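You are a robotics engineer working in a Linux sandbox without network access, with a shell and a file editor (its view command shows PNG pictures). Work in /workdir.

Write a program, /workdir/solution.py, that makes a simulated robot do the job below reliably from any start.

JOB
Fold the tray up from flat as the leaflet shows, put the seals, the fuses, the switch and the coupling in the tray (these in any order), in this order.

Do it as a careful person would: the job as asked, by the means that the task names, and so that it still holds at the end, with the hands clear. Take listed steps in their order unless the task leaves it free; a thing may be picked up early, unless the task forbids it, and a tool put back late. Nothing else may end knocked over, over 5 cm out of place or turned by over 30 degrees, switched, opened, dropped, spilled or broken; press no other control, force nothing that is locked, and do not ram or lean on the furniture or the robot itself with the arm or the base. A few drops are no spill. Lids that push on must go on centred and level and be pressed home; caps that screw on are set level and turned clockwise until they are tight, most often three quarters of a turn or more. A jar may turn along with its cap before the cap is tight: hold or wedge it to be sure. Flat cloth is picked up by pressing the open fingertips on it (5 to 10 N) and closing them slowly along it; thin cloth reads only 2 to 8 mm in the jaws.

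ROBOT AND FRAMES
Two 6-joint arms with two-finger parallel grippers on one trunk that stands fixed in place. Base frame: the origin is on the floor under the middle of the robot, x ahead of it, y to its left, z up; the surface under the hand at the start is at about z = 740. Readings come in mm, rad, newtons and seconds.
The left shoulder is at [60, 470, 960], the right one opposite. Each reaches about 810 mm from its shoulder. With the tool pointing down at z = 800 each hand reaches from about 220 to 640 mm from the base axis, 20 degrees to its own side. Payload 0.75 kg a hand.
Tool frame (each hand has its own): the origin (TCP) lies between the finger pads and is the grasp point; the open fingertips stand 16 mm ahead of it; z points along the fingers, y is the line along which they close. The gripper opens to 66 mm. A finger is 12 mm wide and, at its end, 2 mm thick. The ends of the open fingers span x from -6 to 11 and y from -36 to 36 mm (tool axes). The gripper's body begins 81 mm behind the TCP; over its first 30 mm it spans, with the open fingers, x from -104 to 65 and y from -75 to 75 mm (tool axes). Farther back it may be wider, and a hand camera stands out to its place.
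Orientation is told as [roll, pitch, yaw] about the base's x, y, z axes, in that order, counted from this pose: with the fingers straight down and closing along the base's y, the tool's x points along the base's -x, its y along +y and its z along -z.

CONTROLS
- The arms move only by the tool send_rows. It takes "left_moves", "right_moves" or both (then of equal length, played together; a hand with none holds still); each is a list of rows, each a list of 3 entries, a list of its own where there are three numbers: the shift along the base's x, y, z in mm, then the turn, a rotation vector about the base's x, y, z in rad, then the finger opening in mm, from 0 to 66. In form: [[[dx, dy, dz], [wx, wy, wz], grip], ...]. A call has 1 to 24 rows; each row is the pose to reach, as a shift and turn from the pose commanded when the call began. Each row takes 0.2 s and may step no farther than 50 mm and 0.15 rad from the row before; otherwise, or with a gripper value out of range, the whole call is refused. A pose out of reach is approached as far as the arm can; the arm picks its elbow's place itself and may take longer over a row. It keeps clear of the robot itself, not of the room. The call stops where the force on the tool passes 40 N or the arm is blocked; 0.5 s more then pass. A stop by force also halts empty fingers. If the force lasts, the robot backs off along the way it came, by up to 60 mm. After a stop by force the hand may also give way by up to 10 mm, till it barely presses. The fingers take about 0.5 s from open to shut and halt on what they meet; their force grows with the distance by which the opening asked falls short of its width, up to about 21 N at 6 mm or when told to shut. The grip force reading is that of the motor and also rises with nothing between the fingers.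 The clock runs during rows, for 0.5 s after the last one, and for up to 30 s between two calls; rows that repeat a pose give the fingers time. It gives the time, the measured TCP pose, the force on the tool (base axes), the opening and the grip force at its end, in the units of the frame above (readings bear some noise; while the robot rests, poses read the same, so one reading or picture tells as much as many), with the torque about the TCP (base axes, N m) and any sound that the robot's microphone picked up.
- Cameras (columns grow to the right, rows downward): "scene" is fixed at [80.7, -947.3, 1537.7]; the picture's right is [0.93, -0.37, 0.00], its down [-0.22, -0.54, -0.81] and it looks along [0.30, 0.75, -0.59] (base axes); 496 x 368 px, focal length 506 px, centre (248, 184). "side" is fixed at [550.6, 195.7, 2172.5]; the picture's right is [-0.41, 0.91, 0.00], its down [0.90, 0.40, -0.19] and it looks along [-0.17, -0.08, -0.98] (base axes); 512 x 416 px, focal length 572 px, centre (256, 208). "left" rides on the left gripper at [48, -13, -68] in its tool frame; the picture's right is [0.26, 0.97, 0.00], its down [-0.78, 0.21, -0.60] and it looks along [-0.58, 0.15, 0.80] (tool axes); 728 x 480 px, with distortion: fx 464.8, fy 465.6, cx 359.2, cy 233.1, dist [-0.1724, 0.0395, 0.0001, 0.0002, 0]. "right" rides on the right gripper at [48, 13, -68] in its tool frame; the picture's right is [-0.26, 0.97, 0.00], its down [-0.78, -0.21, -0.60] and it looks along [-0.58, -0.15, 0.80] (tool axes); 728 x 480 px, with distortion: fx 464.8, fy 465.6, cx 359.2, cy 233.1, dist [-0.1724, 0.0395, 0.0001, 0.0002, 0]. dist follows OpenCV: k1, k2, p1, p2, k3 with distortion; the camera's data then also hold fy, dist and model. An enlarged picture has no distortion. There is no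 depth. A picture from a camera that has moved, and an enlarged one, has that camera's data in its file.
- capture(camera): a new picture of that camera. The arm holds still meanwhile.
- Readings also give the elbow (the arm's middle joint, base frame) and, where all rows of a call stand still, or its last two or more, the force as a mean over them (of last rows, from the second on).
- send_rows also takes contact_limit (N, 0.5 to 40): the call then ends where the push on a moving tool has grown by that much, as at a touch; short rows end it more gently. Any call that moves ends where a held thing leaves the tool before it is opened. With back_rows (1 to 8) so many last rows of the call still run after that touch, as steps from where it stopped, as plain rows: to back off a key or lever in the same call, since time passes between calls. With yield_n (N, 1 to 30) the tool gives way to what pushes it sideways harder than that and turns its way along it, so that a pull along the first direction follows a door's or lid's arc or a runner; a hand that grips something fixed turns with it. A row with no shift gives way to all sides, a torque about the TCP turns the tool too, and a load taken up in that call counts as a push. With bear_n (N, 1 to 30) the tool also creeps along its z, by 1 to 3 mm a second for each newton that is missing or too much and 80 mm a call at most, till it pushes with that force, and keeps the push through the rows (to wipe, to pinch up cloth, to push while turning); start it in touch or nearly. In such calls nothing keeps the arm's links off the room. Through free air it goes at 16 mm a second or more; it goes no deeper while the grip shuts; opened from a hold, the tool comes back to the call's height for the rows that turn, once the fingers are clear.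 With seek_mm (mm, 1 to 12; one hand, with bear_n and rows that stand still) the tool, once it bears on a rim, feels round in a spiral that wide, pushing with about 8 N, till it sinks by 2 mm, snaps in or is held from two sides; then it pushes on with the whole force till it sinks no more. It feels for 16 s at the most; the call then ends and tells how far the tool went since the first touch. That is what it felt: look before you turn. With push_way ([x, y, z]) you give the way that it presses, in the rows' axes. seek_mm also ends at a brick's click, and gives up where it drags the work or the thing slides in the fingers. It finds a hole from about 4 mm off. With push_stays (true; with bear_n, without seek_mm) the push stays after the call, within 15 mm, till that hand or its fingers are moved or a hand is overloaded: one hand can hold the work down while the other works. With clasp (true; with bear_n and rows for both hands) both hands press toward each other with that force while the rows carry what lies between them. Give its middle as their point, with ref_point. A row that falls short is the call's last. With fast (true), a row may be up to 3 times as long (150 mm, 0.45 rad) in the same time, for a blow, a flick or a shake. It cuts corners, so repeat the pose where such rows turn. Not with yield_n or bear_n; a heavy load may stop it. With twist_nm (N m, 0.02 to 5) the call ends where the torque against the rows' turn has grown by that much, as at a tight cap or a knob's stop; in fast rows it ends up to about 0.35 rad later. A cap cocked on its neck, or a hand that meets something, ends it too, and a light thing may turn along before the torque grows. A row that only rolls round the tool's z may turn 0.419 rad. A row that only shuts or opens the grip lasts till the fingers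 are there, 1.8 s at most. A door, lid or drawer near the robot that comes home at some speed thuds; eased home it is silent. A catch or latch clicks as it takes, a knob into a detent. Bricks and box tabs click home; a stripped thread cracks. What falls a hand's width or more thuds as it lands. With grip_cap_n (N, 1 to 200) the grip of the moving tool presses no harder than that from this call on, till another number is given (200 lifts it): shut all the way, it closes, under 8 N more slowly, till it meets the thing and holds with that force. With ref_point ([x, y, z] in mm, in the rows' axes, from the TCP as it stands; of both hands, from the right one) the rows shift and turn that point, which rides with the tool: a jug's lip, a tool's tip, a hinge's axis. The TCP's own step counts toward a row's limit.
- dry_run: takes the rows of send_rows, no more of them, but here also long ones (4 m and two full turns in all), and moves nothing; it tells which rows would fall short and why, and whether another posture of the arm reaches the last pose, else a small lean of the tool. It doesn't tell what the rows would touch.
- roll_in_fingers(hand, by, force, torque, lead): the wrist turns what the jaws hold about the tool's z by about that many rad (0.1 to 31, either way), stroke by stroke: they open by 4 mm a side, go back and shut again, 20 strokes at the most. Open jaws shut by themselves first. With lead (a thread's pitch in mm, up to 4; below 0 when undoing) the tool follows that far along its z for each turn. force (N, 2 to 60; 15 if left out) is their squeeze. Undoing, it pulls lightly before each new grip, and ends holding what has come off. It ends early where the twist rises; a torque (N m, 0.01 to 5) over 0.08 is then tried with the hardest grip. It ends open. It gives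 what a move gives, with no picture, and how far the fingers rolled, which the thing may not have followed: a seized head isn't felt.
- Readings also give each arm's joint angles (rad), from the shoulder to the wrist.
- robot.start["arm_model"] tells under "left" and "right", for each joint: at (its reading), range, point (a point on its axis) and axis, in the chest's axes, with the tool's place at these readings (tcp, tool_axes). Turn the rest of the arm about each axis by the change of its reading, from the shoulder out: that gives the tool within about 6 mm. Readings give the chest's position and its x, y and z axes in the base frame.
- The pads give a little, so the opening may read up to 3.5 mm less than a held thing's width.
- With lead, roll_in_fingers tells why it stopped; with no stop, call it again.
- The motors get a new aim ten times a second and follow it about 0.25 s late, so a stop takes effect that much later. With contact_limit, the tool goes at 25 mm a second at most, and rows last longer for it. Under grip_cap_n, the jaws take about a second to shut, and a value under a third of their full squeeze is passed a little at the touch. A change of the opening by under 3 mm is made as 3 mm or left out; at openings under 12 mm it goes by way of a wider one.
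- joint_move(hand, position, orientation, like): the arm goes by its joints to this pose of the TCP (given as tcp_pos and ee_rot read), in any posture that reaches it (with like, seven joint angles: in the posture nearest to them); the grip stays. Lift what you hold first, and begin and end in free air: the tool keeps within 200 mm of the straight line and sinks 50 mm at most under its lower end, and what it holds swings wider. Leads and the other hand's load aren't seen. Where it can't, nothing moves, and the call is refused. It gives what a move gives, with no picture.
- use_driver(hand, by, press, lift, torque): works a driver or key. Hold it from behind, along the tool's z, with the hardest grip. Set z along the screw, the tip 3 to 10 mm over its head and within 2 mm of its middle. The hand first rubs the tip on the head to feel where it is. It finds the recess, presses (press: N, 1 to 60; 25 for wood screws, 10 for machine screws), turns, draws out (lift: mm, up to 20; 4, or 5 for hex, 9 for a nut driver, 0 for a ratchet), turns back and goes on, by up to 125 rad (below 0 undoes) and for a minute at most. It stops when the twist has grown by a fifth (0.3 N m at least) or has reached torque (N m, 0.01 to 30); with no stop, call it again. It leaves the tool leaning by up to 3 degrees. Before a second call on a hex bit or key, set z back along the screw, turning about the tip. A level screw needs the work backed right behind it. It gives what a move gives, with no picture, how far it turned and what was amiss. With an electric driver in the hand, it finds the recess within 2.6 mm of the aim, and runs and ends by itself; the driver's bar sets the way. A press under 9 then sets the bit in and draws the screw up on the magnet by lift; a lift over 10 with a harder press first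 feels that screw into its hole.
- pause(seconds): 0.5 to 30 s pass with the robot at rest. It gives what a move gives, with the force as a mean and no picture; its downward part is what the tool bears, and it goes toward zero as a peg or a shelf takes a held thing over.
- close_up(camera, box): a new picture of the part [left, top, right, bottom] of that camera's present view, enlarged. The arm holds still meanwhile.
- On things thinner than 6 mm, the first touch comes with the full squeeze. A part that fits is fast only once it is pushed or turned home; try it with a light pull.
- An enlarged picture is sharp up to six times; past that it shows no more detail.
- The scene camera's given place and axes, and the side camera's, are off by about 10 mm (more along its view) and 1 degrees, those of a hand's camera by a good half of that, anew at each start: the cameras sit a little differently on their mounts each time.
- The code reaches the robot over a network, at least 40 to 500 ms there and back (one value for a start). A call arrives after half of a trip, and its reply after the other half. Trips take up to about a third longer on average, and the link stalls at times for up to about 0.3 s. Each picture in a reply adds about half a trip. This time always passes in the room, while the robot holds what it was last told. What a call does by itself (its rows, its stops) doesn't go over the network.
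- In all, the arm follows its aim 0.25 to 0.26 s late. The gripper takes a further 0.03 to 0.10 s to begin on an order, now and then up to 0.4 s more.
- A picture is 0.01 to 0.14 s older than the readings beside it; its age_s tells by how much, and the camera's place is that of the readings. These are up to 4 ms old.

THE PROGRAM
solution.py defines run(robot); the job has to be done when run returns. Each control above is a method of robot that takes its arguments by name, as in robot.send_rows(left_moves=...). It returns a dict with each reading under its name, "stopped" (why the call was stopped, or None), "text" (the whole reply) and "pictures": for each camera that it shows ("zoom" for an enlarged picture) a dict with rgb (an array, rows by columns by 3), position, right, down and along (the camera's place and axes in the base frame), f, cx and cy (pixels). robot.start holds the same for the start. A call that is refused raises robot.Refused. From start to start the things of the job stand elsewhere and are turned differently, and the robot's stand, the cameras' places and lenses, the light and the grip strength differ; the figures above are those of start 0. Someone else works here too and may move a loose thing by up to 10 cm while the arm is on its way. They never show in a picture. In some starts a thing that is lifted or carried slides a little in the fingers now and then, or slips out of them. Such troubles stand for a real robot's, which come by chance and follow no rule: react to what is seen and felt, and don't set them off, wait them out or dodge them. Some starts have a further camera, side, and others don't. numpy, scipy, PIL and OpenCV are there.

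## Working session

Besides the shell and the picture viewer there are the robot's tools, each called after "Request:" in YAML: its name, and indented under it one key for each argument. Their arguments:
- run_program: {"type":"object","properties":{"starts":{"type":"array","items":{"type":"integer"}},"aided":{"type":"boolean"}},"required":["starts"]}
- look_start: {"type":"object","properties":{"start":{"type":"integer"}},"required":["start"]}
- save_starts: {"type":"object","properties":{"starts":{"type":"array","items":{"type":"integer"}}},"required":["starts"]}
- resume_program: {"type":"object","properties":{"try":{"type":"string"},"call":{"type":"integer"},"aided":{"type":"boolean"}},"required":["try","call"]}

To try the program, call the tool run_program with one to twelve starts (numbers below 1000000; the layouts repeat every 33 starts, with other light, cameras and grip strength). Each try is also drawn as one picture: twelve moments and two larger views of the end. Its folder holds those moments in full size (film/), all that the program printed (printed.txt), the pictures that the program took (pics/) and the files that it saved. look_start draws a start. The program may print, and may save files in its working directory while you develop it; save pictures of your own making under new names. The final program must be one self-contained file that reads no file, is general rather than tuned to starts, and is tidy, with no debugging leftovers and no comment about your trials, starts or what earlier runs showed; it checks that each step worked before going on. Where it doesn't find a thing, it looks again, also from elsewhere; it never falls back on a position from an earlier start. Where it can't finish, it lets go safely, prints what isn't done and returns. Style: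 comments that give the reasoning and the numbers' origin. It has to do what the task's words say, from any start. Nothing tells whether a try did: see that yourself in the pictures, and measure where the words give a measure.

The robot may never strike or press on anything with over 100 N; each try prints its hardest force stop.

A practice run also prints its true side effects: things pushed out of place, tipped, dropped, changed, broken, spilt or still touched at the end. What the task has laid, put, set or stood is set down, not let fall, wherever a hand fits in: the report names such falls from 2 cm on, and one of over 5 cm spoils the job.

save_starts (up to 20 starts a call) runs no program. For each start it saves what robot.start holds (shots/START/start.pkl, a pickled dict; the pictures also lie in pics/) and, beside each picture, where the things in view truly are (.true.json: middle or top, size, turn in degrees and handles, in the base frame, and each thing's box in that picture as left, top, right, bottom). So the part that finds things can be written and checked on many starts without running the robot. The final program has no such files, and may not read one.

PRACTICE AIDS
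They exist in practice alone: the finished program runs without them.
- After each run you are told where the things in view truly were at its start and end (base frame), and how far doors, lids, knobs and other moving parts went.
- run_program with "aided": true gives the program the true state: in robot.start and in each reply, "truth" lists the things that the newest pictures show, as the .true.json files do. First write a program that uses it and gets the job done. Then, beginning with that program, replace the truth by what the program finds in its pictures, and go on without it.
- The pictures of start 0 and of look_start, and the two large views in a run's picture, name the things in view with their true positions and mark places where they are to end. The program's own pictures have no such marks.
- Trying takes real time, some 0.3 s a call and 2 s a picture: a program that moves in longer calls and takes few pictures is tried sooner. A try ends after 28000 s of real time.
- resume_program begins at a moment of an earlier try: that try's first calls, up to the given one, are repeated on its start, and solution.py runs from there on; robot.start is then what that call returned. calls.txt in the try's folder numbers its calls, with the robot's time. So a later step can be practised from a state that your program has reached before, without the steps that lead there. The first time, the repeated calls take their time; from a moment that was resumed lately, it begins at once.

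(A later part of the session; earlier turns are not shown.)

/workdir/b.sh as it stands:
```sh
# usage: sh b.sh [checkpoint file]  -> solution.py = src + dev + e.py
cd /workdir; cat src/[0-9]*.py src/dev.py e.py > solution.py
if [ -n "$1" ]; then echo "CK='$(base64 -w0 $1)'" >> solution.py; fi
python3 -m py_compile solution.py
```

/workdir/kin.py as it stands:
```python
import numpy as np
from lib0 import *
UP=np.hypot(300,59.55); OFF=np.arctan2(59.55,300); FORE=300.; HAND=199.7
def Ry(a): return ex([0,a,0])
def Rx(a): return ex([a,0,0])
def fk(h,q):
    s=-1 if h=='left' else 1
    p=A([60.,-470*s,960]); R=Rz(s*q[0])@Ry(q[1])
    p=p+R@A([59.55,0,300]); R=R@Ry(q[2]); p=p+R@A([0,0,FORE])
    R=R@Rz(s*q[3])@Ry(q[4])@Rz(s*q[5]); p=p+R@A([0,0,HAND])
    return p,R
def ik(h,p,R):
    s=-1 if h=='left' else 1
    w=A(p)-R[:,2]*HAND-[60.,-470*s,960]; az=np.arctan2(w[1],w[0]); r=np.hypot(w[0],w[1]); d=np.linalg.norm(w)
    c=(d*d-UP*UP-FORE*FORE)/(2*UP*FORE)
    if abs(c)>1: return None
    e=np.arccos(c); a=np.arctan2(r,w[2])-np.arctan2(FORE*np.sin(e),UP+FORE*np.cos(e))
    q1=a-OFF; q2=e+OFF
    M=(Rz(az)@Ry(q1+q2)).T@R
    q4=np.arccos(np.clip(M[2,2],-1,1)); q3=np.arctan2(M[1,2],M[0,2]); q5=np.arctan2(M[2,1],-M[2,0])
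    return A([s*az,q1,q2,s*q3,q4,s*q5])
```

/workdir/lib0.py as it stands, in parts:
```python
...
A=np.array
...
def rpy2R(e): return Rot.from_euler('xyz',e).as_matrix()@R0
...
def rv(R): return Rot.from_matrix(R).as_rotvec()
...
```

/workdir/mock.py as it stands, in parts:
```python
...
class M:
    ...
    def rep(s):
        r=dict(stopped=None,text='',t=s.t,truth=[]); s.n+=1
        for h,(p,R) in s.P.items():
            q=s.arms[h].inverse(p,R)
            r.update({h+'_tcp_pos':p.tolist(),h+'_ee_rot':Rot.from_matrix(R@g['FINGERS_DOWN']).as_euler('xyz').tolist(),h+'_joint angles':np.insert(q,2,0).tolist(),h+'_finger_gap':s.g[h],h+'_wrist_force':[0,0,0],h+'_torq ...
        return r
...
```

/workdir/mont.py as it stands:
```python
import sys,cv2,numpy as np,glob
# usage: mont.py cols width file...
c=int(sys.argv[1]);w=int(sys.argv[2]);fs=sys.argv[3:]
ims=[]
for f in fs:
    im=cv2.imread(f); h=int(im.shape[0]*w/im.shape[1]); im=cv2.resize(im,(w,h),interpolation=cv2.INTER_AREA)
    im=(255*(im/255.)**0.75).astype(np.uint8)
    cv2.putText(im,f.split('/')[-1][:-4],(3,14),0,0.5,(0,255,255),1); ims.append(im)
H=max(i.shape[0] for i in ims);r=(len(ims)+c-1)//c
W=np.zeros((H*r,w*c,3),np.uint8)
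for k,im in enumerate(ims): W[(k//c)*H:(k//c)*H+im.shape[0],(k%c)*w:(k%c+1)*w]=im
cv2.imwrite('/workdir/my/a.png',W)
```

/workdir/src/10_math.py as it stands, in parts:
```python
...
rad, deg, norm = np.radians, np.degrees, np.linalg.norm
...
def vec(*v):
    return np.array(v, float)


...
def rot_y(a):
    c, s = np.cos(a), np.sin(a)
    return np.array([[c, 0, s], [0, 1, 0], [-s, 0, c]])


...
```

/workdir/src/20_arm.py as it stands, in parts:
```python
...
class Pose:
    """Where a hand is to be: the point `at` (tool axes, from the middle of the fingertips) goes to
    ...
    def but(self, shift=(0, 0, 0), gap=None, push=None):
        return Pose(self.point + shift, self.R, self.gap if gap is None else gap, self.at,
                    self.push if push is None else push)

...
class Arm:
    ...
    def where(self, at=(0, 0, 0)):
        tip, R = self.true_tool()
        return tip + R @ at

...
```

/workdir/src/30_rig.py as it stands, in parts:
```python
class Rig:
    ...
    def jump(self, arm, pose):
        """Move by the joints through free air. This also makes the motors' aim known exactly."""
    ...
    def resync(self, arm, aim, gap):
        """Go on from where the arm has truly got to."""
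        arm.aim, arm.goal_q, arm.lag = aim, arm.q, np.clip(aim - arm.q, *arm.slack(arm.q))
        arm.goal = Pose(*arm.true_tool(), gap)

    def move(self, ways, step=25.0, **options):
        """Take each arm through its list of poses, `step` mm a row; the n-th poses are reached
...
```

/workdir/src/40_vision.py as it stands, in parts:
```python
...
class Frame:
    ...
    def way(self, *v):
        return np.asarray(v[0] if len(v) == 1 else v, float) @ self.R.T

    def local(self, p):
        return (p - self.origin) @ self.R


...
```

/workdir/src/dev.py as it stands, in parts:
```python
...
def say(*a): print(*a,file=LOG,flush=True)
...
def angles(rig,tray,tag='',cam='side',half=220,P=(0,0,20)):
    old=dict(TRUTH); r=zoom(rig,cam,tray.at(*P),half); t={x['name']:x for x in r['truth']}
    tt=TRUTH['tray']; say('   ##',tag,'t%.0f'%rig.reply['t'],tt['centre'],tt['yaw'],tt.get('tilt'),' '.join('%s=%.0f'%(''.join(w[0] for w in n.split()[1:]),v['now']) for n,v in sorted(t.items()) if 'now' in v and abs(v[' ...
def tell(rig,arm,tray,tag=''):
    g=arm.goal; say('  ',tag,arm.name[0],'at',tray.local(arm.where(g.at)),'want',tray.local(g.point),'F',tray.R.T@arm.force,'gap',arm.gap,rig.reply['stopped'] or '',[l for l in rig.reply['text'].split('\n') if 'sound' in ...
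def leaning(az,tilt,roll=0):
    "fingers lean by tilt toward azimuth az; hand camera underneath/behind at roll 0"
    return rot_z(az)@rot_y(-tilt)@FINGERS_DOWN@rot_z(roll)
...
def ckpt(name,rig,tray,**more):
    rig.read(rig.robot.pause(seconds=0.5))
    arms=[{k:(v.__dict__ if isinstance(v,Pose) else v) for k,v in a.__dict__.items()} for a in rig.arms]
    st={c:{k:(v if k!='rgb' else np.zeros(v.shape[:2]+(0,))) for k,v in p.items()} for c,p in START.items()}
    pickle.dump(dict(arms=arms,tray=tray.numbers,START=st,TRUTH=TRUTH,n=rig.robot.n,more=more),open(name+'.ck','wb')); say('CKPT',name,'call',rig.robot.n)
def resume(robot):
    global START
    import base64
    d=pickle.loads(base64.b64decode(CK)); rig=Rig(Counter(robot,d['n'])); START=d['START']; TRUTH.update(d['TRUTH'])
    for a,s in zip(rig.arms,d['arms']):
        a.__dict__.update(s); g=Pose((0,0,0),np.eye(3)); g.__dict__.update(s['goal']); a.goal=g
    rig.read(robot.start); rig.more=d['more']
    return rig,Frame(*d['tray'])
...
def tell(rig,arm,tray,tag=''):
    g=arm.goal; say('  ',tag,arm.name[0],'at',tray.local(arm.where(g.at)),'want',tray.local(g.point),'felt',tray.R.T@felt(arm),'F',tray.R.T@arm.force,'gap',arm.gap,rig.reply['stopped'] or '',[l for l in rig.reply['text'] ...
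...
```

Request:
resume_program:
  try: "009_start28"
  call: 25
  aided: true

```text
start 28: the program ran to its end; ended at 91 s after 41 calls; force stops 1, the hardest at 40 N; side effects: spares is still touched; picture: runs/014_start28/film.png
truly, at the start (base frame, mm): tray middle [336.0, 2.0, 741.0], turned -93.0 degrees; seals middle [235.0, 368.0, 751.0], turned 68.0 degrees; tray inside top [340.0, 1.0, 743.0], turned -93.0 degrees; fuses middle [249.0, -272.0, 750.0], turned 147.0 degrees; switch middle [467.0, 201.0, 752.0], turned -29.0 degrees; coupling middle [213.0, -202.0, 755.0], turned -114.0 degrees; tray right front ear middle [237.0, -127.0, 741.0], turned to 0.0 degrees (shut 90.0, open 0.0); tray right outer wall middle [328.0, -133.0, 741.0], turned to 0.0 degrees (shut 90.0, open 0.0); tray left outer wall middle [344.0, 136.0, 741.0], turned to 0.0 degrees (shut 90.0, open 0.0); tray left wall top middle [345.0, 166.0, 741.0], turned to 0.0 degrees (shut 90.0, open 0.0); tray left inner wall middle [347.0, 195.0, 741.0], turned to 0.0 degrees (shut 90.0, open 0.0); tray front wall middle [243.0, 7.0, 741.0], turned to 0.0 degrees (shut 90.0, open 0.0); tray right wall top middle [326.0, -163.0, 741.0], turned to 0.0 degrees (shut 90.0, open 0.0); tray left front ear middle [252.0, 141.0, 741.0], turned to 0.0 degrees (shut 90.0, open 0.0); tray right inner wall middle [325.0, -192.0, 741.0], turned to 0.0 degrees (shut 90.0, open 0.0); tray left back ear middle [435.0, 130.0, 741.0], turned to 0.0 degrees (shut 90.0, open 0.0)
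truly, at the end (base frame, mm): tray middle [339.0, 1.0, 741.0], turned -93.0 degrees; seals middle [235.0, 368.0, 751.0], turned 68.0 degrees; tray inside top [343.0, 1.0, 743.0], turned -93.0 degrees; fuses middle [249.0, -272.0, 750.0], turned 147.0 degrees; switch middle [467.0, 201.0, 752.0], turned -29.0 degrees; coupling middle [213.0, -202.0, 755.0], turned -114.0 degrees; tray front wall middle [246.0, 6.0, 742.0], turned to 0.0 degrees (shut 90.0, open 0.0); tray right outer wall middle [332.0, -134.0, 742.0], turned to 0.4 degrees (shut 90.0, open 0.0); tray left front ear middle [255.0, 140.0, 742.0], turned to 0.0 degrees (shut 90.0, open 0.0); tray right front ear middle [240.0, -128.0, 742.0], turned to 0.0 degrees (shut 90.0, open 0.0); tray right wall top middle [330.0, -164.0, 742.0], turned to -0.0 degrees (shut 90.0, open 0.0); tray back wall middle [432.0, -4.0, 742.0], turned to 0.0 degrees (shut 90.0, open 0.0); tray right inner wall middle [329.0, -193.0, 742.0], turned to -0.0 degrees (shut 90.0, open 0.0); tray right back ear middle [424.0, -138.0, 742.0], turned to 0.0 degrees (shut 90.0, open 0.0); tray left outer wall middle [347.0, 136.0, 742.0], turned to 0.0 degrees (shut 90.0, open 0.0); tray left wall top middle [348.0, 166.0, 742.0], turned to -0.0 degrees (shut 90.0, open 0.0)
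truly, parts that move: tray right front ear turns from 90 (shut) to 0 (open) degrees: 0 at the start, 0 to 0 on the way, 0 at the end; tray right outer wall turns from 90 (shut) to 0 (open) degrees: 0 at the start, 0 to 0.4 on the way, 0.4 at the end; tray left outer wall turns from 90 (shut) to 0 (open) degrees: 0 at the start, 0 to 0 on the way, 0 at the end; tray left wall top turns from 90 (shut) to 0 (open) degrees: 0 at the start, 0 to 0 on the way, -0 at the end; tray left inner wall turns from 90 (shut) to 0 (open) degrees: 0 at the start, 0 to 0 on the way, -0 at the end; tray front wall turns from 90 (shut) to 0 (open) degrees: 0 at the start, 0 to 0 on the way, 0 at the end; tray right wall top turns from 90 (shut) to 0 (open) degrees: 0 at the start, 0 to 0 on the way, -0 at the end; tray left front ear turns from 90 (shut) to 0 (open) degrees: 0 at the start, 0 to 0 on the way, 0 at the end
```

```bash
cd /workdir && cat runs/014*/log.txt; tail -12 runs/014*/calls.txt | cut -c1-200; ls runs/014*/pics
```

```text
   press l at [-1.2 70.2  3. ] want [-0. 70.  3.] felt [ -0.6  -0.3 -15.5] F [ 2.3 -1.1 10.3] gap 0.0  
   press r at [ -2.4 -71.6   3.5] want [  0. -70.   3.] felt [  2.5   5.1 -22.8] F [-2.5 -3.9 14.4] gap 0.0  
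   dragged l at [-44.2  60.1   5.6] want [-44.2  60.1   5.6] felt [ 0.7 -1.6 -6.5] F [ 7.1 -5.6  0.7] gap 0.0 stopped in row 2 (right hand): the force on the tool passed its limit at 40 N (the readings are from after the stop); the commanded pose is now the measured one 
   dragged r at [-55.5 -66.7   6.6] want [-55.5 -66.7   6.6] felt [ 1.3  2.4 -8.4] F [4.8 5.1 0.4] gap 0.0 stopped in row 2 (right hand): the force on the tool passed its limit at 40 N (the readings are from after the stop); the commanded pose is now the measured one 
   ## dragged t47 [340.0, 2.0, 741.0] -93.0 0 
no fit
relocated [342.3  -2.6  -3.7] 0.40017162248396493
   ##  t60 [340.0, 2.0, 741.0] -93.0 0 
   hold r at [-21.5 -59.    3.6] want [-20. -60.   3.] felt [  1.1   2.8 -23. ] F [ 5.2  5.5 14.3] gap 0.0  
CKPT held call 43
   down l at [-123.8   55.5   16.2] want [-124.5   60.     0. ] felt [  6.3  -8.2 -25.8] F [-6.  10.3  4. ] gap 50.0  
   push l at [-105.8   57.6   18.3] want [-119.5   60.     0. ] felt [  7.2  -9.7 -19. ] F [-1.9  0.4 -6.5] gap 50.0  
   ##  t75 [339.0, 1.0, 741.0] -93.0 0 
   3 l at [-105.7   56.7   23.4] want [-119.4   60.     3.3] felt [  5.2  -6.4 -15.8] F [ 1.5 -3.6 -7.2] gap 50.0  
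   ##  t77 [339.0, 1.0, 741.0] -93.0 0 
   6 l at [-105.7   57.    25.5] want [-119.2   60.     6. ] felt [  6.1  -7.6 -14.7] F [ 1.1 -2.  -8.3] gap 50.0  
   ##  t79 [339.0, 1.0, 741.0] -93.0 0 
   10 l at [-105.3   57.6   27.7] want [-118.7   60.     9.7] felt [  5.6  -7.3 -15. ] F [-0.5 -0.5 -8.2] gap 50.0  
   ##  t80 [339.0, 1.0, 741.0] -93.0 0 
   15 l at [-105.1   57.    32.3] want [-117.7   60.    14.2] felt [  4.6  -5.  -11.9] F [ 0.9 -4.5 -7.7] gap 50.0  
   ##  t82 [339.0, 1.0, 741.0] -93.0 0 
   20 l at [-104.4   58.1   34.9] want [-116.3   60.    18.6] felt [  3.4  -3.4 -10.4] F [ 0.1 -1.5 -7.7] gap 50.0  
   ##  t84 [339.0, 1.0, 741.0] -93.0 0 
   30 l at [-102.3   59.6   41.3] want [-112.4   60.    27. ] felt [  3.2  -3.2 -13. ] F [-1.   0.8 -7.6] gap 50.0  
   ##  t85 [339.0, 1.0, 741.0] -93.0 0 
   40 l at [-97.9  60.   46.8] want [-107.1   60.    34.6] felt [  2.   -1.7 -12.3] F [-1.4  0.3 -7.7] gap 50.0  
   ##  t87 [339.0, 1.0, 741.0] -93.0 0 
   let go l at [-126.1   55.6   28.1] want [-127.6   60.    11.3] felt [  6.1 -10.6 -30. ] F [ 1.6 -2.8  4.8] gap 50.0  
   ##  t90 [339.0, 1.0, 741.0] -93.0 0 
55 80.3 s close_up
56 80.7 s close_up
57 82.0 s send_rows
58 82.2 s close_up
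59 83.5 s send_rows
60 83.7 s close_up
61 85.4 s send_rows
62 85.6 s close_up
63 87.3 s send_rows
64 87.5 s close_up
65 90.2 s send_rows
66 90.4 s close_up
039_zoom.json
039_zoom.png
044_left.json
044_left.png
048_right.json
048_right.png
050_zoom.json
050_zoom.png
060_zoom.json
060_zoom.png
061_zoom.json
061_zoom.png
063_zoom.json
063_zoom.png
065_zoom.json
065_zoom.png
067_zoom.json
067_zoom.png
069_zoom.json
069_zoom.png
070_zoom.json
070_zoom.png
072_zoom.json
072_zoom.png
075_zoom.json
075_zoom.png
077_zoom.json
077_zoom.png
080_zoom.json
080_zoom.png
082_zoom.json
082_zoom.png
```

```bash
cd /workdir
cat > e.py <<'E'
def run(robot):
    rig,tray=resume(robot); L,R=rig.arms
    gap=60; side=1
    for lam,N,y in((.2,8,85),):
        Rt=tray.R@rot_y(lam*side)@leaning(-np.pi/2,0)
        at=(3,gap/2*np.sign(Rt[0,1])*side,0)
        def P(a,r,f=0):
            u=vec(side*np.cos(rad(a)),0,np.sin(rad(a)))
            return Pose(tray.at(vec(66.5*side,y,.5)+r*u),Rt,gap,at,tray.way(-f*u))
        def look(t=''):
            tell(rig,L,tray,t); angles(rig,tray,'','scene',110,(side*90,40,20))
        rig.move({L:[P(0,60).but((0,0,70)),P(0,60).but((0,0,10))]}); rig.move({L:P(0,58).but((0,0,-.5))},3); tell(rig,L,tray,'down')
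        rig.move({L:[P(0,53).but((0,0,-.5)),P(0,53,N).but((0,0,-.5))]},2); look('push')
        rig.look('left')
        for a in (3,6,10,15,20,30,40):
            rig.move({L:P(a,53,N)},3); look(a)
            if a in(3,10): rig.look('left')
        rig.move({L:[P(40,53),P(30,62),P(10,62)]},5); look('let go')
E
sh b.sh runs/014_start28/held.ck && python3 mock.py 28 2>&1 | tail -5
```

```text
mock ok: calls 24 t 18
```

Request:
resume_program:
  try: "014_start28"
  call: 43
  aided: true

```text
start 28: the program ran to its end; ended at 91 s after 23 calls; force stops 1, the hardest at 40 N; side effects: spares is still touched; picture: runs/015_start28/film.png
truly, at the start (base frame, mm): tray middle [336.0, 2.0, 741.0], turned -93.0 degrees; seals middle [235.0, 368.0, 751.0], turned 68.0 degrees; tray inside top [340.0, 1.0, 743.0], turned -93.0 degrees; fuses middle [249.0, -272.0, 750.0], turned 147.0 degrees; switch middle [467.0, 201.0, 752.0], turned -29.0 degrees; coupling middle [213.0, -202.0, 755.0], turned -114.0 degrees; tray right front ear middle [237.0, -127.0, 741.0], turned to 0.0 degrees (shut 90.0, open 0.0); tray right outer wall middle [328.0, -133.0, 741.0], turned to 0.0 degrees (shut 90.0, open 0.0); tray left outer wall middle [344.0, 136.0, 741.0], turned to 0.0 degrees (shut 90.0, open 0.0); tray left wall top middle [345.0, 166.0, 741.0], turned to 0.0 degrees (shut 90.0, open 0.0); tray left inner wall middle [347.0, 195.0, 741.0], turned to 0.0 degrees (shut 90.0, open 0.0); tray front wall middle [243.0, 7.0, 741.0], turned to 0.0 degrees (shut 90.0, open 0.0); tray right wall top middle [326.0, -163.0, 741.0], turned to 0.0 degrees (shut 90.0, open 0.0); tray left front ear middle [252.0, 141.0, 741.0], turned to 0.0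 degrees (shut 90.0, open 0.0); tray right inner wall middle [325.0, -192.0, 741.0], turned to 0.0 degrees (shut 90.0, open 0.0); tray left back ear middle [435.0, 130.0, 741.0], turned to 0.0 degrees (shut 90.0, open 0.0)
truly, at the end (base frame, mm): tray middle [339.0, 1.0, 741.0], turned -93.0 degrees; seals middle [235.0, 368.0, 751.0], turned 68.0 degrees; tray inside top [343.0, 1.0, 743.0], turned -93.0 degrees; fuses middle [249.0, -272.0, 750.0], turned 147.0 degrees; switch middle [467.0, 201.0, 752.0], turned -29.0 degrees; coupling middle [213.0, -202.0, 755.0], turned -114.0 degrees; tray left back ear middle [438.0, 130.0, 742.0], turned to 0.0 degrees (shut 90.0, open 0.0); tray right outer wall middle [332.0, -134.0, 742.0], turned to 0.4 degrees (shut 90.0, open 0.0); tray back wall middle [432.0, -4.0, 741.0], turned to -0.0 degrees (shut 90.0, open 0.0); tray front wall middle [246.0, 6.0, 742.0], turned to 0.0 degrees (shut 90.0, open 0.0); tray right front ear middle [240.0, -128.0, 742.0], turned to 0.0 degrees (shut 90.0, open 0.0); tray right wall top middle [330.0, -164.0, 742.0], turned to -0.0 degrees (shut 90.0, open 0.0); tray left outer wall middle [347.0, 136.0, 742.0], turned to 0.0 degrees (shut 90.0, open 0.0); tray right inner wall middle [329.0, -193.0, 742.0], turned to -0.0 degrees (shut 90.0, open 0.0); tray right back ear middle [424.0, -138.0, 742.0], turned to 0.0 degrees (shut 90.0, open 0.0); tray left wall top middle [348.0, 166.0, 742.0], turned to -0.0 degrees (shut 90.0, open 0.0)
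truly, parts that move: tray right front ear turns from 90 (shut) to 0 (open) degrees: 0 at the start, 0 to 0 on the way, 0 at the end; tray right outer wall turns from 90 (shut) to 0 (open) degrees: 0 at the start, 0 to 0.4 on the way, 0.4 at the end; tray left outer wall turns from 90 (shut) to 0 (open) degrees: 0 at the start, 0 to 0 on the way, 0 at the end; tray left wall top turns from 90 (shut) to 0 (open) degrees: 0 at the start, 0 to 0 on the way, -0 at the end; tray left inner wall turns from 90 (shut) to 0 (open) degrees: 0 at the start, 0 to 0 on the way, -0 at the end; tray front wall turns from 90 (shut) to 0 (open) degrees: 0 at the start, 0 to 0 on the way, 0 at the end; tray right wall top turns from 90 (shut) to 0 (open) degrees: 0 at the start, 0 to 0 on the way, -0 at the end; tray left front ear turns from 90 (shut) to 0 (open) degrees: 0 at the start, 0 to 0 on the way, 0 at the end
```

```bash
cd /workdir && cat runs/015*/log.txt; ls runs/015*/pics/*.png
```

```text
   down l at [124.7  80.9   9.1] want [124.5  85.    0. ] felt [-2.3  2.4 -1.2] F [ 3.5 -1.8  4.2] gap 59.8  
   push l at [105.6  74.2   4.4] want [119.5  85.    0. ] felt [-5.5  4.9  1.7] F [-3.1  2.1  3.6] gap 59.8  
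   ##  t75 [339.0, 1.0, 741.0] -93.0 0 
   3 l at [103.7  75.    6.5] want [119.4  85.    3.3] felt [-2.7  3.5  6.3] F [ 13.7 -10.7  -6.2] gap 59.8  
   ##  t77 [339.0, 1.0, 741.0] -93.0 0 
   6 l at [104.1  74.1  10.5] want [119.2  85.    6. ] felt [-4.   4.9  9.4] F [ 21.2 -18.   -6.1] gap 59.8  
   ##  t78 [339.0, 1.0, 741.0] -93.0 0 
   10 l at [103.1  75.3  11.3] want [118.7  85.    9.7] felt [-2.6  3.7  5.4] F [-0.4  0.2 -7.7] gap 59.8  
   ##  t80 [339.0, 1.0, 741.0] -93.0 0 
   15 l at [104.   74.5  15.6] want [117.7  85.   14.2] felt [-3.5  4.   3.6] F [ 20.9 -17.9  -6.1] gap 59.8  
   ##  t82 [339.0, 1.0, 741.0] -93.0 0 
   20 l at [102.9  74.6  19.8] want [116.3  85.   18.6] felt [-4.1  4.8  3.6] F [ 20.5 -17.   -6.3] gap 59.8  
   ##  t83 [339.0, 1.0, 741.0] -93.0 0 
   30 l at [100.9  74.3  25.5] want [112.4  85.   27. ] felt [-1.9  2.8 -5.6] F [ 19.8 -17.5  -6.1] gap 59.8  
   ##  t85 [339.0, 1.0, 741.0] -93.0 0 
   40 l at [95.5 76.7 32.3] want [107.1  85.   34.6] felt [-0.4  1.6 -7.5] F [ 21.6 -17.8  -5.5] gap 59.8  
   ##  t87 [339.0, 1.0, 741.0] -93.0 0 
   let go l at [128.7  81.3  21.1] want [127.6  85.   11.3] felt [-1.1  3.1  6.6] F [-19.6  14.9   3.2] gap 59.8  
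   ##  t90 [339.0, 1.0, 741.0] -93.0 0 
runs/015_start28/pics/061_zoom.png
runs/015_start28/pics/062_left.png
runs/015_start28/pics/064_zoom.png
runs/015_start28/pics/066_left.png
runs/015_start28/pics/068_zoom.png
runs/015_start28/pics/070_zoom.png
runs/015_start28/pics/071_left.png
runs/015_start28/pics/073_zoom.png
runs/015_start28/pics/076_zoom.png
runs/015_start28/pics/078_zoom.png
runs/015_start28/pics/081_zoom.png
runs/015_start28/pics/083_zoom.png
```

```bash
cd /workdir && ls runs/007* runs/008* runs/006*; sed -n '/^def run/,$p' runs/007_start7/solution.py; cat a6.py | head -50
```

```text
runs/006_start26:
cal.pkl
calls.txt
film
film.png
pics
printed.txt
solution.py

runs/007_start13:
calls.txt
film
film.png
fr.pkl
pics
printed.txt
solution.py

runs/007_start7:
calls.txt
film
film.png
fr.pkl
pics
printed.txt
solution.py

runs/008_start28:
calls.txt
film
film.png
log.txt
pics
printed.txt
solution.py
state.pkl
def run(robot):
    b=Bot(robot); log=[]
    D=rpy2R([0,0,0])
    import io,contextlib
    rng=np.random.default_rng(2)
    with contextlib.redirect_stdout(io.StringIO()):
        jm(b,'left',[300,400,950],D); jm(b,'right',[300,-400,950],D)
        def rec(tag):
            for h in('left','right'): log.append(dict(h=h,cp=b.cp[h].copy(),cR=b.cR[h].copy(),r={k:v for k,v in b.last.items() if k not in('pictures','text','truth','arm_model')},tag=tag))
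        def goq(qs,v): b.go(v=v,w=v/250,**{h:[(*fk(h,q),66) for q in qs] for h in('left','right')})
        q=ik('left',b.cp['left'],b.cR['left'])
        for i in range(14):
            while True:
                az=rng.uniform(0.1,0.9); r=rng.uniform(300,640); til=rng.uniform(-0.1,0.9)
                p=A([60+r*np.cos(az),470-r*np.sin(az),rng.uniform(850,900)]); R=Rz(-az)@ex([rng.uniform(-.4,.4),-til,0])@D@Rz(rng.uniform(-1,1))
                q2=ik('left',p,R)
                if q2 is not None and q2[2]>0.8 and q2[4]>0.35 and p[0]<480 and p[0]>290 and p[1]>170: break
            s=rng.choice([-1,1],6)*A([.03,.05,.04,.04,.04,.04])
            goq([q+(q2-s-q)*k/4 for k in range(1,5)],35); rec('far'); q=q2
            goq([q,q+s],[20,5][i%2]); rec('a'); goq([q,q-s],[20,5][i%2]); rec('b'); q=q-s
    pickle.dump(log,open('fr.pkl','wb'))
from kin import *
np.set_printoptions(precision=2,suppress=True,linewidth=200)
def jac(h,q):
    p,R=fk(h,q); J=[]
    for j in range(6):
        p2,R2=fk(h,q+1e-5*np.eye(6)[j]); J.append(np.r_[(p2-p)/1e-2,rv(R2@R.T)/1e-5])
    return A(J)
D=pickle.load(open('runs/010_start28/press.pkl','rb'))
for h in('left','right'):
    d=[x for x in D if x[0]==h]; X=A([x[1]-x[2] for x in d]); Y=A([jac(h,x[2])@np.r_[x[3],x[4]] for x in d])
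    for j in range(6):
        c=np.polyfit(X[:,j],Y[:,j],1); print(h,j,c,'range',np.ptp(X[:,j]).round(3),'rms',(Y[:,j]-np.polyval(c,X[:,j])).std().round(2))
```

```bash
cd /workdir && cat > a7.py <<'E'
from kin import *
np.set_printoptions(precision=3,suppress=True,linewidth=200)
def jac(h,q):
    p,R=fk(h,q); J=[]
    for j in range(6):
        p2,R2=fk(h,q+1e-5*np.eye(6)[j]); J.append(np.r_[(p2-p)/1e-2,rv(R2@R.T)/1e-5])
    return A(J)
for run in('007_start7','007_start13'):
  D=pickle.load(open(f'runs/{run}/fr.pkl','rb'))
  for h in('left','right'):
    d=[x for x in D if x['h']==h]
    Q=A([ik(h,A(x['r'][h+'_tcp_pos']),rpy2R(x['r'][h+'_ee_rot'])) for x in d]); C=A([ik(h,x['cp'],x['cR']) for x in d])
    T=A([jac(h,q)@np.r_[x['r'][h+'_wrist_force'],x['r'][h+'_torque']] for x,q in zip(d,Q)])
    for j in range(6):
        s=np.sin(Q[:,1]+.196); s2=np.sin(Q[:,1]+Q[:,2])
        X=np.c_[T[:,j],np.ones(len(T)),s,s2] if j in(1,2) else np.c_[T[:,j],np.ones(len(T))]
        c=np.linalg.lstsq(X,(C-Q)[:,j]*1000,rcond=None)[0]
        print(run,h[0],j,'kp %.0f'%(1000/c[0]),c[1:],'rms mrad %.2f'%((C-Q)[:,j]*1000-X@c).std(),'tau range',np.percentile(T[:,j],[10,90]))
E
python3 a7.py
```

```text
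007_start7 l 0 kp -436 [-0.921] rms mrad 3.99 tau range [-0.81   0.788]
007_start7 l 1 kp -152 [ -7.645  13.931 -14.331] rms mrad 13.05 tau range [-1.425  2.391]
007_start7 l 2 kp -406 [  6.337  -6.186 -12.431] rms mrad 3.14 tau range [-3.363  3.487]
007_start7 l 3 kp -441 [-0.552] rms mrad 8.38 tau range [-0.376  0.396]
007_start7 l 4 kp 897 [1.427] rms mrad 6.50 tau range [-1.964  1.954]
007_start7 l 5 kp 25 [-0.029] rms mrad 5.37 tau range [-0.078  0.068]
007_start7 r 0 kp -299 [0.383] rms mrad 3.72 tau range [-1.011  1.063]
007_start7 r 1 kp -141 [ -8.162  11.056 -11.547] rms mrad 14.65 tau range [-1.731  2.609]
007_start7 r 2 kp -405 [  4.218   2.902 -13.08 ] rms mrad 3.76 tau range [-3.438  3.914]
007_start7 r 3 kp 6822 [-0.265] rms mrad 10.37 tau range [-0.408  0.402]
007_start7 r 4 kp 1768 [1.082] rms mrad 5.45 tau range [-2.256  2.18 ]
007_start7 r 5 kp 39 [0.17] rms mrad 9.14 tau range [-0.06   0.064]
007_start13 l 0 kp -304 [-0.651] rms mrad 3.67 tau range [-1.082  0.769]
007_start13 l 1 kp -196 [ -8.486  18.125 -16.111] rms mrad 14.21 tau range [-1.533  2.411]
007_start13 l 2 kp -350 [-1.3    3.109 -5.923] rms mrad 2.84 tau range [-3.764  4.121]
007_start13 l 3 kp 2985 [1.079] rms mrad 8.46 tau range [-0.469  0.425]
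007_start13 l 4 kp 977 [-0.014] rms mrad 5.90 tau range [-2.176  2.11 ]
007_start13 l 5 kp -132 [-1.316] rms mrad 8.66 tau range [-0.06  0.06]
007_start13 r 0 kp -322 [-0.484] rms mrad 3.37 tau range [-1.133  0.826]
007_start13 r 1 kp -186 [-10.784  11.477  -8.907] rms mrad 14.25 tau range [-1.722  2.532]
007_start13 r 2 kp -387 [-0.007  5.725 -9.433] rms mrad 3.22 tau range [-3.53   4.251]
007_start13 r 3 kp -1214 [0.522] rms mrad 7.22 tau range [-0.416  0.474]
007_start13 r 4 kp 1468 [0.25] rms mrad 6.22 tau range [-2.036  2.166]
007_start13 r 5 kp 77 [-0.544] rms mrad 6.58 tau range [-0.069  0.072]
```

```bash
cd /workdir
cat > e.py <<'E'
def run(robot):
    rig,tray=resume(robot); L,R=rig.arms
    h=Pose(tray.at(20,-60,3),leaning(tray.yaw+1.45,.4),0,(8,0,0))
    rig.move({R:h.but((0,0,60))}); rig.move({R:h.but((0,0,6))},10); rig.move({R:[h,h.but(push=(0,0,-15))]},3); tell(rig,R,tray,'hold')
    ckpt('held',rig,tray)
    gap=60; side=1
    for lam,N,y in((.2,8,85),):
        Rt=tray.R@rot_y(lam*side)@leaning(-np.pi/2,0)
        at=(3,gap/2*np.sign(Rt[0,1])*side,0)
        def P(a,r,f=0):
            u=vec(side*np.cos(rad(a)),0,np.sin(rad(a)))
            return Pose(tray.at(vec(66.5*side,y,.5)+r*u),Rt,gap,at,tray.way(-f*u))
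        def look(t=''):
            tell(rig,L,tray,t); angles(rig,tray,'','scene',110,(side*90,40,20))
        rig.move({L:[P(0,60).but((0,0,70)),P(0,60).but((0,0,10))]}); rig.move({L:P(0,58).but((0,0,-.5))},3); tell(rig,L,tray,'down')
        rig.move({L:[P(0,53).but((0,0,-.5)),P(0,53,N).but((0,0,-.5))]},2); look('push')
        rig.look('left')
        for a in (3,6,10,15,20,30,40):
            rig.move({L:P(a,53,N)},3); look(a)
            if a in(3,10): rig.look('left')
        rig.move({L:[P(40,53),P(30,62),P(10,62)]},5); look('let go')
E
sh b.sh runs/009_start28/cal.ck && python3 mock.py 28 2>&1 | tail -5
```

```text
mock ok: calls 28 t 25
```

Request:
resume_program:
  try: "009_start28"
  call: 25
  aided: true

```text
start 28: the program ran to its end; ended at 70 s after 27 calls; force stops 0; side effects: spares is still touched; picture: runs/016_start28/film.png
truly, at the start (base frame, mm): tray middle [336.0, 2.0, 741.0], turned -93.0 degrees; seals middle [235.0, 368.0, 751.0], turned 68.0 degrees; tray inside top [340.0, 1.0, 743.0], turned -93.0 degrees; fuses middle [249.0, -272.0, 750.0], turned 147.0 degrees; switch middle [467.0, 201.0, 752.0], turned -29.0 degrees; coupling middle [213.0, -202.0, 755.0], turned -114.0 degrees; tray right front ear middle [237.0, -127.0, 741.0], turned to 0.0 degrees (shut 90.0, open 0.0); tray right outer wall middle [328.0, -133.0, 741.0], turned to 0.0 degrees (shut 90.0, open 0.0); tray left outer wall middle [344.0, 136.0, 741.0], turned to 0.0 degrees (shut 90.0, open 0.0); tray left wall top middle [345.0, 166.0, 741.0], turned to 0.0 degrees (shut 90.0, open 0.0); tray left inner wall middle [347.0, 195.0, 741.0], turned to 0.0 degrees (shut 90.0, open 0.0); tray front wall middle [243.0, 7.0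, 741.0], turned to 0.0 degrees (shut 90.0, open 0.0); tray right wall top middle [326.0, -163.0, 741.0], turned to 0.0 degrees (shut 90.0, open 0.0); tray left front ear middle [252.0, 141.0, 741.0], turned to 0.0 degrees (shut 90.0, open 0.0); tray right inner wall middle [325.0, -192.0, 741.0], turned to 0.0 degrees (shut 90.0, open 0.0); tray left back ear middle [435.0, 130.0, 741.0], turned to 0.0 degrees (shut 90.0, open 0.0)
truly, at the end (base frame, mm): tray middle [333.0, 1.0, 741.0], turned -91.0 degrees; seals middle [235.0, 368.0, 751.0], turned 68.0 degrees; tray inside top [337.0, 1.0, 743.0], turned -91.0 degrees; fuses middle [249.0, -272.0, 750.0], turned 147.0 degrees; switch middle [467.0, 201.0, 752.0], turned -29.0 degrees; coupling middle [213.0, -202.0, 755.0], turned -114.0 degrees; tray left back ear middle [428.0, 133.0, 742.0], turned to 0.0 degrees (shut 90.0, open 0.0); tray right outer wall middle [329.0, -134.0, 742.0], turned to 0.1 degrees (shut 90.0, open 0.0); tray back wall middle [426.0, -1.0, 742.0], turned to 0.5 degrees (shut 90.0, open 0.0); tray right back ear middle [421.0, -136.0, 742.0], turned to 0.1 degrees (shut 90.0, open 0.0); tray right wall top middle [329.0, -164.0, 742.0], turned to -0.0 degrees (shut 90.0, open 0.0); tray left outer wall middle [336.0, 136.0, 742.0], turned to 0.0 degrees (shut 90.0, open 0.0); tray front wall middle [239.0, 3.0, 742.0], turned to 0.0 degrees (shut 90.0, open 0.0); tray right front ear middle [238.0, -131.0, 742.0], turned to 0.0 degrees (shut 90.0, open 0.0); tray right inner wall middle [328.0, -193.0, 742.0], turned to -0.0 degrees (shut 90.0, open 0.0); tray left wall top middle [337.0, 166.0, 742.0], turned to -0.0 degrees (shut 90.0, open 0.0)
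truly, parts that move: tray right front ear turns from 90 (shut) to 0 (open) degrees: 0 at the start, 0 to 0 on the way, 0 at the end; tray right outer wall turns from 90 (shut) to 0 (open) degrees: 0 at the start, 0 to 0.1 on the way, 0.1 at the end; tray left outer wall turns from 90 (shut) to 0 (open) degrees: 0 at the start, 0 to 0 on the way, 0 at the end; tray left wall top turns from 90 (shut) to 0 (open) degrees: 0 at the start, 0 to 0 on the way, -0 at the end; tray left inner wall turns from 90 (shut) to 0 (open) degrees: 0 at the start, 0 to 0 on the way, -0 at the end; tray front wall turns from 90 (shut) to 0 (open) degrees: 0 at the start, 0 to 0 on the way, 0 at the end; tray right wall top turns from 90 (shut) to 0 (open) degrees: 0 at the start, 0 to 0 on the way, -0 at the end; tray left front ear turns from 90 (shut) to 0 (open) degrees: 0 at the start, 0 to 0 on the way, 0 at the end
```

```bash
cd /workdir && cat runs/016*/log.txt; ls runs/016*/pics/*.png
```

```text
   hold r at [ 18.1 -60.3   3.1] want [ 20. -60.   3.] felt [  1.8   3.8 -27.9] F [ 5.4  5.5 24.9] gap 0.0  
CKPT held call 29
   down l at [123.8  85.1   0. ] want [124.5  85.    0. ] felt [ 0.4 -1.5 -7.5] F [-2.2  3.3  6.3] gap 59.8  
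   push l at [119.2  85.7   0.3] want [119.5  85.    0. ] felt [-10.    0.5  -7.3] F [11.6 -0.7  8.7] gap 61.2  
   ##  t54 [336.0, 2.0, 741.0] -93.0 0 
   3 l at [114.7  86.6   0.5] want [119.4  85.    3.3] felt [-4.8 -2.5 -1.9] F [ 24.9 -13.4  -6.2] gap 60.9  
   ##  t56 [334.0, 1.0, 741.0] -92.0 0 
   6 l at [113.8  87.    2.1] want [119.2  85.    6. ] felt [-6.5 -0.8  6.4] F [21.5 -9.2 -6.3] gap 60.9  
   ##  t58 [333.0, 1.0, 741.0] -92.0 0 bw=1
   10 l at [103.3  78.9   3.5] want [118.7  85.    9.7] felt [-1.3  0.3  4.1] F [ 5.1 -5.2 -5.9] gap 59.8  
   ##  t59 [333.0, 1.0, 741.0] -91.0 0 bw=0
   15 l at [102.8  79.    5.6] want [117.7  85.   14.2] felt [-2.1  1.3  3.2] F [ 21.1 -16.9  -6.7] gap 59.8  
   ##  t61 [333.0, 1.0, 741.0] -91.0 0 bw=0
   20 l at [101.7  80.    9.2] want [116.3  85.   18.6] felt [-3.2  2.2  6.3] F [ 20.  -15.9  -6.3] gap 59.8  
   ##  t63 [333.0, 1.0, 741.0] -91.0 0 bw=0
   30 l at [99.  80.  16.4] want [112.4  85.   27. ] felt [-0.4 -0.  -1.7] F [ 20.3 -17.4  -5.9] gap 59.8  
   ##  t65 [333.0, 1.0, 741.0] -91.0 0 bw=0
   40 l at [94.5 82.3 22.9] want [107.1  85.   34.6] felt [-0.2 -0.3 -1.3] F [ 20.2 -16.8  -6.5] gap 59.8  
   ##  t67 [333.0, 1.0, 741.0] -91.0 0 bw=0
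   let go l at [128.   86.1  10.7] want [127.6  85.   11.3] felt [ 0.8 -0.2  3.6] F [-15.7  12.8   3.3] gap 59.8  
   ##  t70 [333.0, 1.0, 741.0] -91.0 0 bw=0
runs/016_start28/pics/043_zoom.png
runs/016_start28/pics/044_left.png
runs/016_start28/pics/046_zoom.png
runs/016_start28/pics/048_left.png
runs/016_start28/pics/050_zoom.png
runs/016_start28/pics/052_zoom.png
runs/016_start28/pics/053_left.png
runs/016_start28/pics/055_zoom.png
runs/016_start28/pics/058_zoom.png
runs/016_start28/pics/060_zoom.png
runs/016_start28/pics/063_zoom.png
runs/016_start28/pics/065_zoom.png
```

```bash
cd /workdir && python3 mont.py 3 520 runs/016*/pics/*_left.png runs/016*/pics/04[36]_zoom.png runs/016*/pics/050_zoom.png
```

```text
(no output)
```

View /workdir/my/a.png

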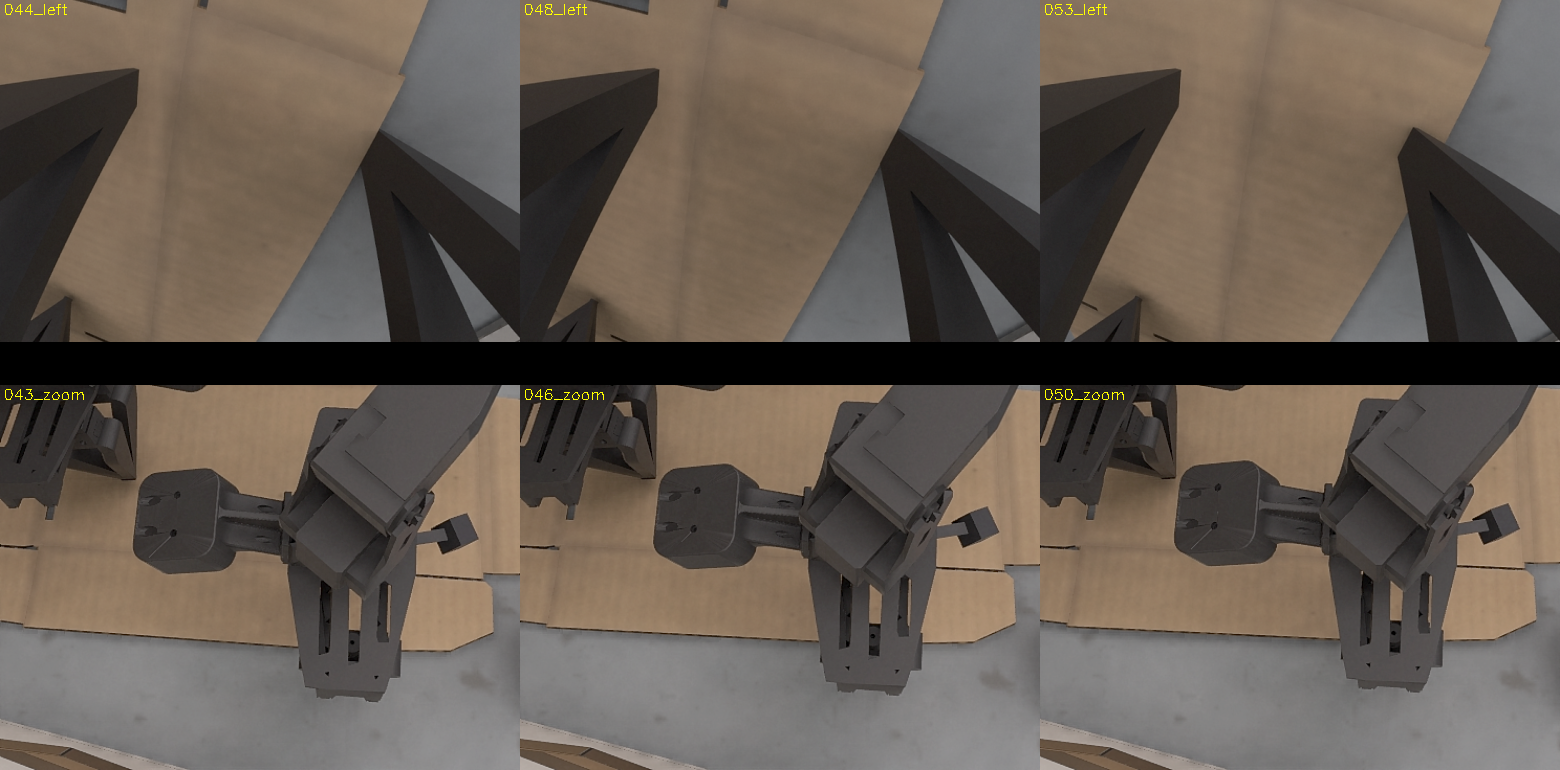

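```bash
cd /workdir
cat > e.py <<'E'
def run(robot):
    rig,tray=resume(robot); L,R=rig.arms
    gap=63; side=1; y=40; N=15; press=25
    def P(a,f=0,g=gap):
        Rt=tray.R@rot_y(-rad(a)*side)@leaning(-np.pi/2,0)
        return Pose(tray.at(58*side,y,3),Rt,g,(3,-gap/2*np.sign(Rt[0,1])*side,0),(0,0,-f))
    def look(t=''):
        tell(rig,L,tray,t); say('       outer',tray.local(L.where((3,-np.sign(L.goal.at[1])*L.gap/2,0))),'grip',rig.reply['left_finger_force']); angles(rig,tray,'','scene',110,(side*90,40,20))
    rig.move({L:[P(-3.5).but((0,0,70)),P(-3.5).but((0,0,8))]}); rig.move({L:[P(-3.5),P(-3.5,press)]},3); look('down')
    rig.move({L:[P(-3.5,press,0)]*6},grip_cap_n=N); look('squeeze')
    rig.look('left')
    for a in (-1,2,5,10,20,30):
        rig.move({L:P(a,press,0)},5); look(a)
        if a in(2,10): rig.look('left')
    rig.move({L:[P(30,press,66)]*3}); look('let go')
E
sh b.sh runs/009_start28/cal.ck && python3 mock.py 28 2>&1 | tail -5; sed -i "s/h+'_finger_gap':s.g\[h\],/h+'_finger_gap':s.g[h],h+'_finger_force':0,/" mock.py;  python3 mock.py 28 2>&1 | tail -5
```

```text
                                                                                                         ~~~~^^^^^^^^
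  File "/workdir/solution.py", line 525, in look
    tell(rig,L,tray,t); say('       outer',tray.local(L.where((3,-np.sign(L.goal.at[1])*L.gap/2,0))),'grip',rig.reply['left_finger_force']); angles(rig,tray,'','scene',110,(side*90,40,20))
                                                                                                            ~~~~~~~~~^^^^^^^^^^^^^^^^^^^^^
KeyError: 'left_finger_force'
mock ok: calls 23 t 20
```

Request:
resume_program:
  try: "009_start28"
  call: 25
  aided: true

```text
start 28: the program ran to its end; ended at 68 s after 22 calls; force stops 0; side effects: spares is still touched; picture: runs/017_start28/film.png
truly, at the start (base frame, mm): tray middle [336.0, 2.0, 741.0], turned -93.0 degrees; seals middle [235.0, 368.0, 751.0], turned 68.0 degrees; tray inside top [340.0, 1.0, 743.0], turned -93.0 degrees; fuses middle [249.0, -272.0, 750.0], turned 147.0 degrees; switch middle [467.0, 201.0, 752.0], turned -29.0 degrees; coupling middle [213.0, -202.0, 755.0], turned -114.0 degrees; tray right front ear middle [237.0, -127.0, 741.0], turned to 0.0 degrees (shut 90.0, open 0.0); tray right outer wall middle [328.0, -133.0, 741.0], turned to 0.0 degrees (shut 90.0, open 0.0); tray left outer wall middle [344.0, 136.0, 741.0], turned to 0.0 degrees (shut 90.0, open 0.0); tray left wall top middle [345.0, 166.0, 741.0], turned to 0.0 degrees (shut 90.0, open 0.0); tray left inner wall middle [347.0, 195.0, 741.0], turned to 0.0 degrees (shut 90.0, open 0.0); tray front wall middle [243.0, 7.0, 741.0], turned to 0.0 degrees (shut 90.0, open 0.0); tray right wall top middle [326.0, -163.0, 741.0], turned to 0.0 degrees (shut 90.0, open 0.0); tray left front ear middle [252.0, 141.0, 741.0], turned to 0.0 degrees (shut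 90.0, open 0.0); tray right inner wall middle [325.0, -192.0, 741.0], turned to 0.0 degrees (shut 90.0, open 0.0); tray left back ear middle [435.0, 130.0, 741.0], turned to 0.0 degrees (shut 90.0, open 0.0)
truly, at the end (base frame, mm): tray middle [334.0, 2.0, 742.0], turned -92.0 degrees; seals middle [235.0, 368.0, 751.0], turned 68.0 degrees; tray inside top [338.0, 2.0, 743.0], turned -92.0 degrees; fuses middle [249.0, -272.0, 750.0], turned 147.0 degrees; switch middle [467.0, 201.0, 752.0], turned -29.0 degrees; coupling middle [213.0, -202.0, 755.0], turned -114.0 degrees; tray back wall middle [427.0, -2.0, 743.0], turned to 2.9 degrees (shut 90.0, open 0.0); tray left back ear middle [431.0, 133.0, 743.0], turned to 0.1 degrees (shut 90.0, open 0.0); tray left outer wall middle [339.0, 137.0, 742.0], turned to 0.1 degrees (shut 90.0, open 0.0); tray left wall top middle [340.0, 167.0, 742.0], turned to 0.0 degrees (shut 90.0, open 0.0); tray right back ear middle [420.0, -136.0, 743.0], turned to 0.0 degrees (shut 90.0, open 0.0); tray left inner wall middle [341.0, 196.0, 742.0], turned to 0.0 degrees (shut 90.0, open 0.0); tray front wall middle [240.0, 6.0, 742.0], turned to 0.0 degrees (shut 90.0, open 0.0); tray right outer wall middle [328.0, -133.0, 742.0], turned to 0.2 degrees (shut 90.0, open 0.0); tray left front ear middle [247.0, 140.0, 742.0], turned to 0.0 degrees (shut 90.0, open 0.0); tray right wall top middle [327.0, -163.0, 742.0], turned to -0.0 degrees (shut 90.0, open 0.0)
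truly, parts that move: tray right front ear turns from 90 (shut) to 0 (open) degrees: 0 at the start, 0 to 0 on the way, 0 at the end; tray right outer wall turns from 90 (shut) to 0 (open) degrees: 0 at the start, 0 to 0.2 on the way, 0.2 at the end; tray left outer wall turns from 90 (shut) to 0 (open) degrees: 0 at the start, 0 to 0.2 on the way, 0.1 at the end; tray left wall top turns from 90 (shut) to 0 (open) degrees: 0 at the start, 0 to 0 on the way, 0 at the end; tray left inner wall turns from 90 (shut) to 0 (open) degrees: 0 at the start, 0 to 0 on the way, 0 at the end; tray front wall turns from 90 (shut) to 0 (open) degrees: 0 at the start, 0 to 0 on the way, 0 at the end; tray right wall top turns from 90 (shut) to 0 (open) degrees: 0 at the start, 0 to 0 on the way, -0 at the end; tray left front ear turns from 90 (shut) to 0 (open) degrees: 0 at the start, 0 to 0 on the way, 0 at the end
```

```bash
cd /workdir && cat runs/017*/log.txt
```

```text
   down l at [57.8 39.9  2.9] want [58. 40.  3.] felt [ -1.2   0.5 -21.4] F [ 1.8 -4.8 35.6] gap 61.5  
       outer [120.   39.8  -0.2] grip 0.1
   ##  t45 [335.0, 0.0, 742.0] -93.0 0 
   squeeze l at [58.4 39.8  2.9] want [58. 40.  3.] felt [ -1.2   0.2 -24.6] F [-8.4  9.2 34.4] gap 59.2  
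       outer [119.4  39.8  -0.2] grip 15.2
   ##  t52 [337.0, 0.0, 742.0] -93.0 0 
   -1 l at [58.4 39.9  2.8] want [58. 40.  3.] felt [  1.1  -1.8 -31.7] F [ 15.4 -15.8  15.5] gap 59.2  
       outer [119.5  39.9   1.7] grip 14.9
   ##  t54 [337.0, 0.0, 741.0] -93.0 0 bw=2
   2 l at [58.2 39.9  2.5] want [58. 40.  3.] felt [  0.1  -0.2 -26.7] F [ 15.1 -15.8  16.4] gap 58.8  
       outer [119.1  39.9   4.6] grip 14.2
   ##  t56 [337.0, 0.0, 741.0] -93.0 0 bw=6
   5 l at [58.2 39.8  2.6] want [58. 40.  3.] felt [  0.8  -1.2 -27.1] F [ 15.1 -14.6  16.3] gap 58.8  
       outer [118.9  39.9   8.1] grip 13.5
   ##  t58 [337.0, 0.0, 741.0] -93.0 0 bw=9
   10 l at [58.2 39.9  2.6] want [58. 40.  3.] felt [  1.4  -1.5 -23.7] F [ 13.2 -13.   16.9] gap 58.5  
       outer [118.  40.  13.] grip 13.1
   ##  t60 [337.0, 0.0, 741.0] -93.0 0 bw=14
   20 l at [47.7 40.1 -2.8] want [58. 40.  3.] felt [  6.6  -3.7 -16.5] F [-1.  -4.8 14.5] gap 24.1  
       outer [89.  40.  11.1] grip 0.2
   ##  t63 [340.0, 0.0, 742.0] -93.0 0 bw=3
   30 l at [ 47.7  40.7 -11.7] want [58. 40.  3.] felt [ 3.  -0.8 -9.2] F [  7.8 -15.6   5.4] gap 0.0  
       outer [75.4 40.7  3.2] grip 25.3
   ##  t66 [347.0, 0.0, 742.0] -93.0 0 bw=3
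   let go l at [61.  43.6  3.7] want [58. 40.  3.] felt [ -2.   -2.3 -14.2] F [ 8.3 -4.6 15.4] gap 63.9  
       outer [116.   44.1  35.3] grip 0.0
   ##  t68 [334.0, 2.0, 742.0] -92.0 0 bw=3
```

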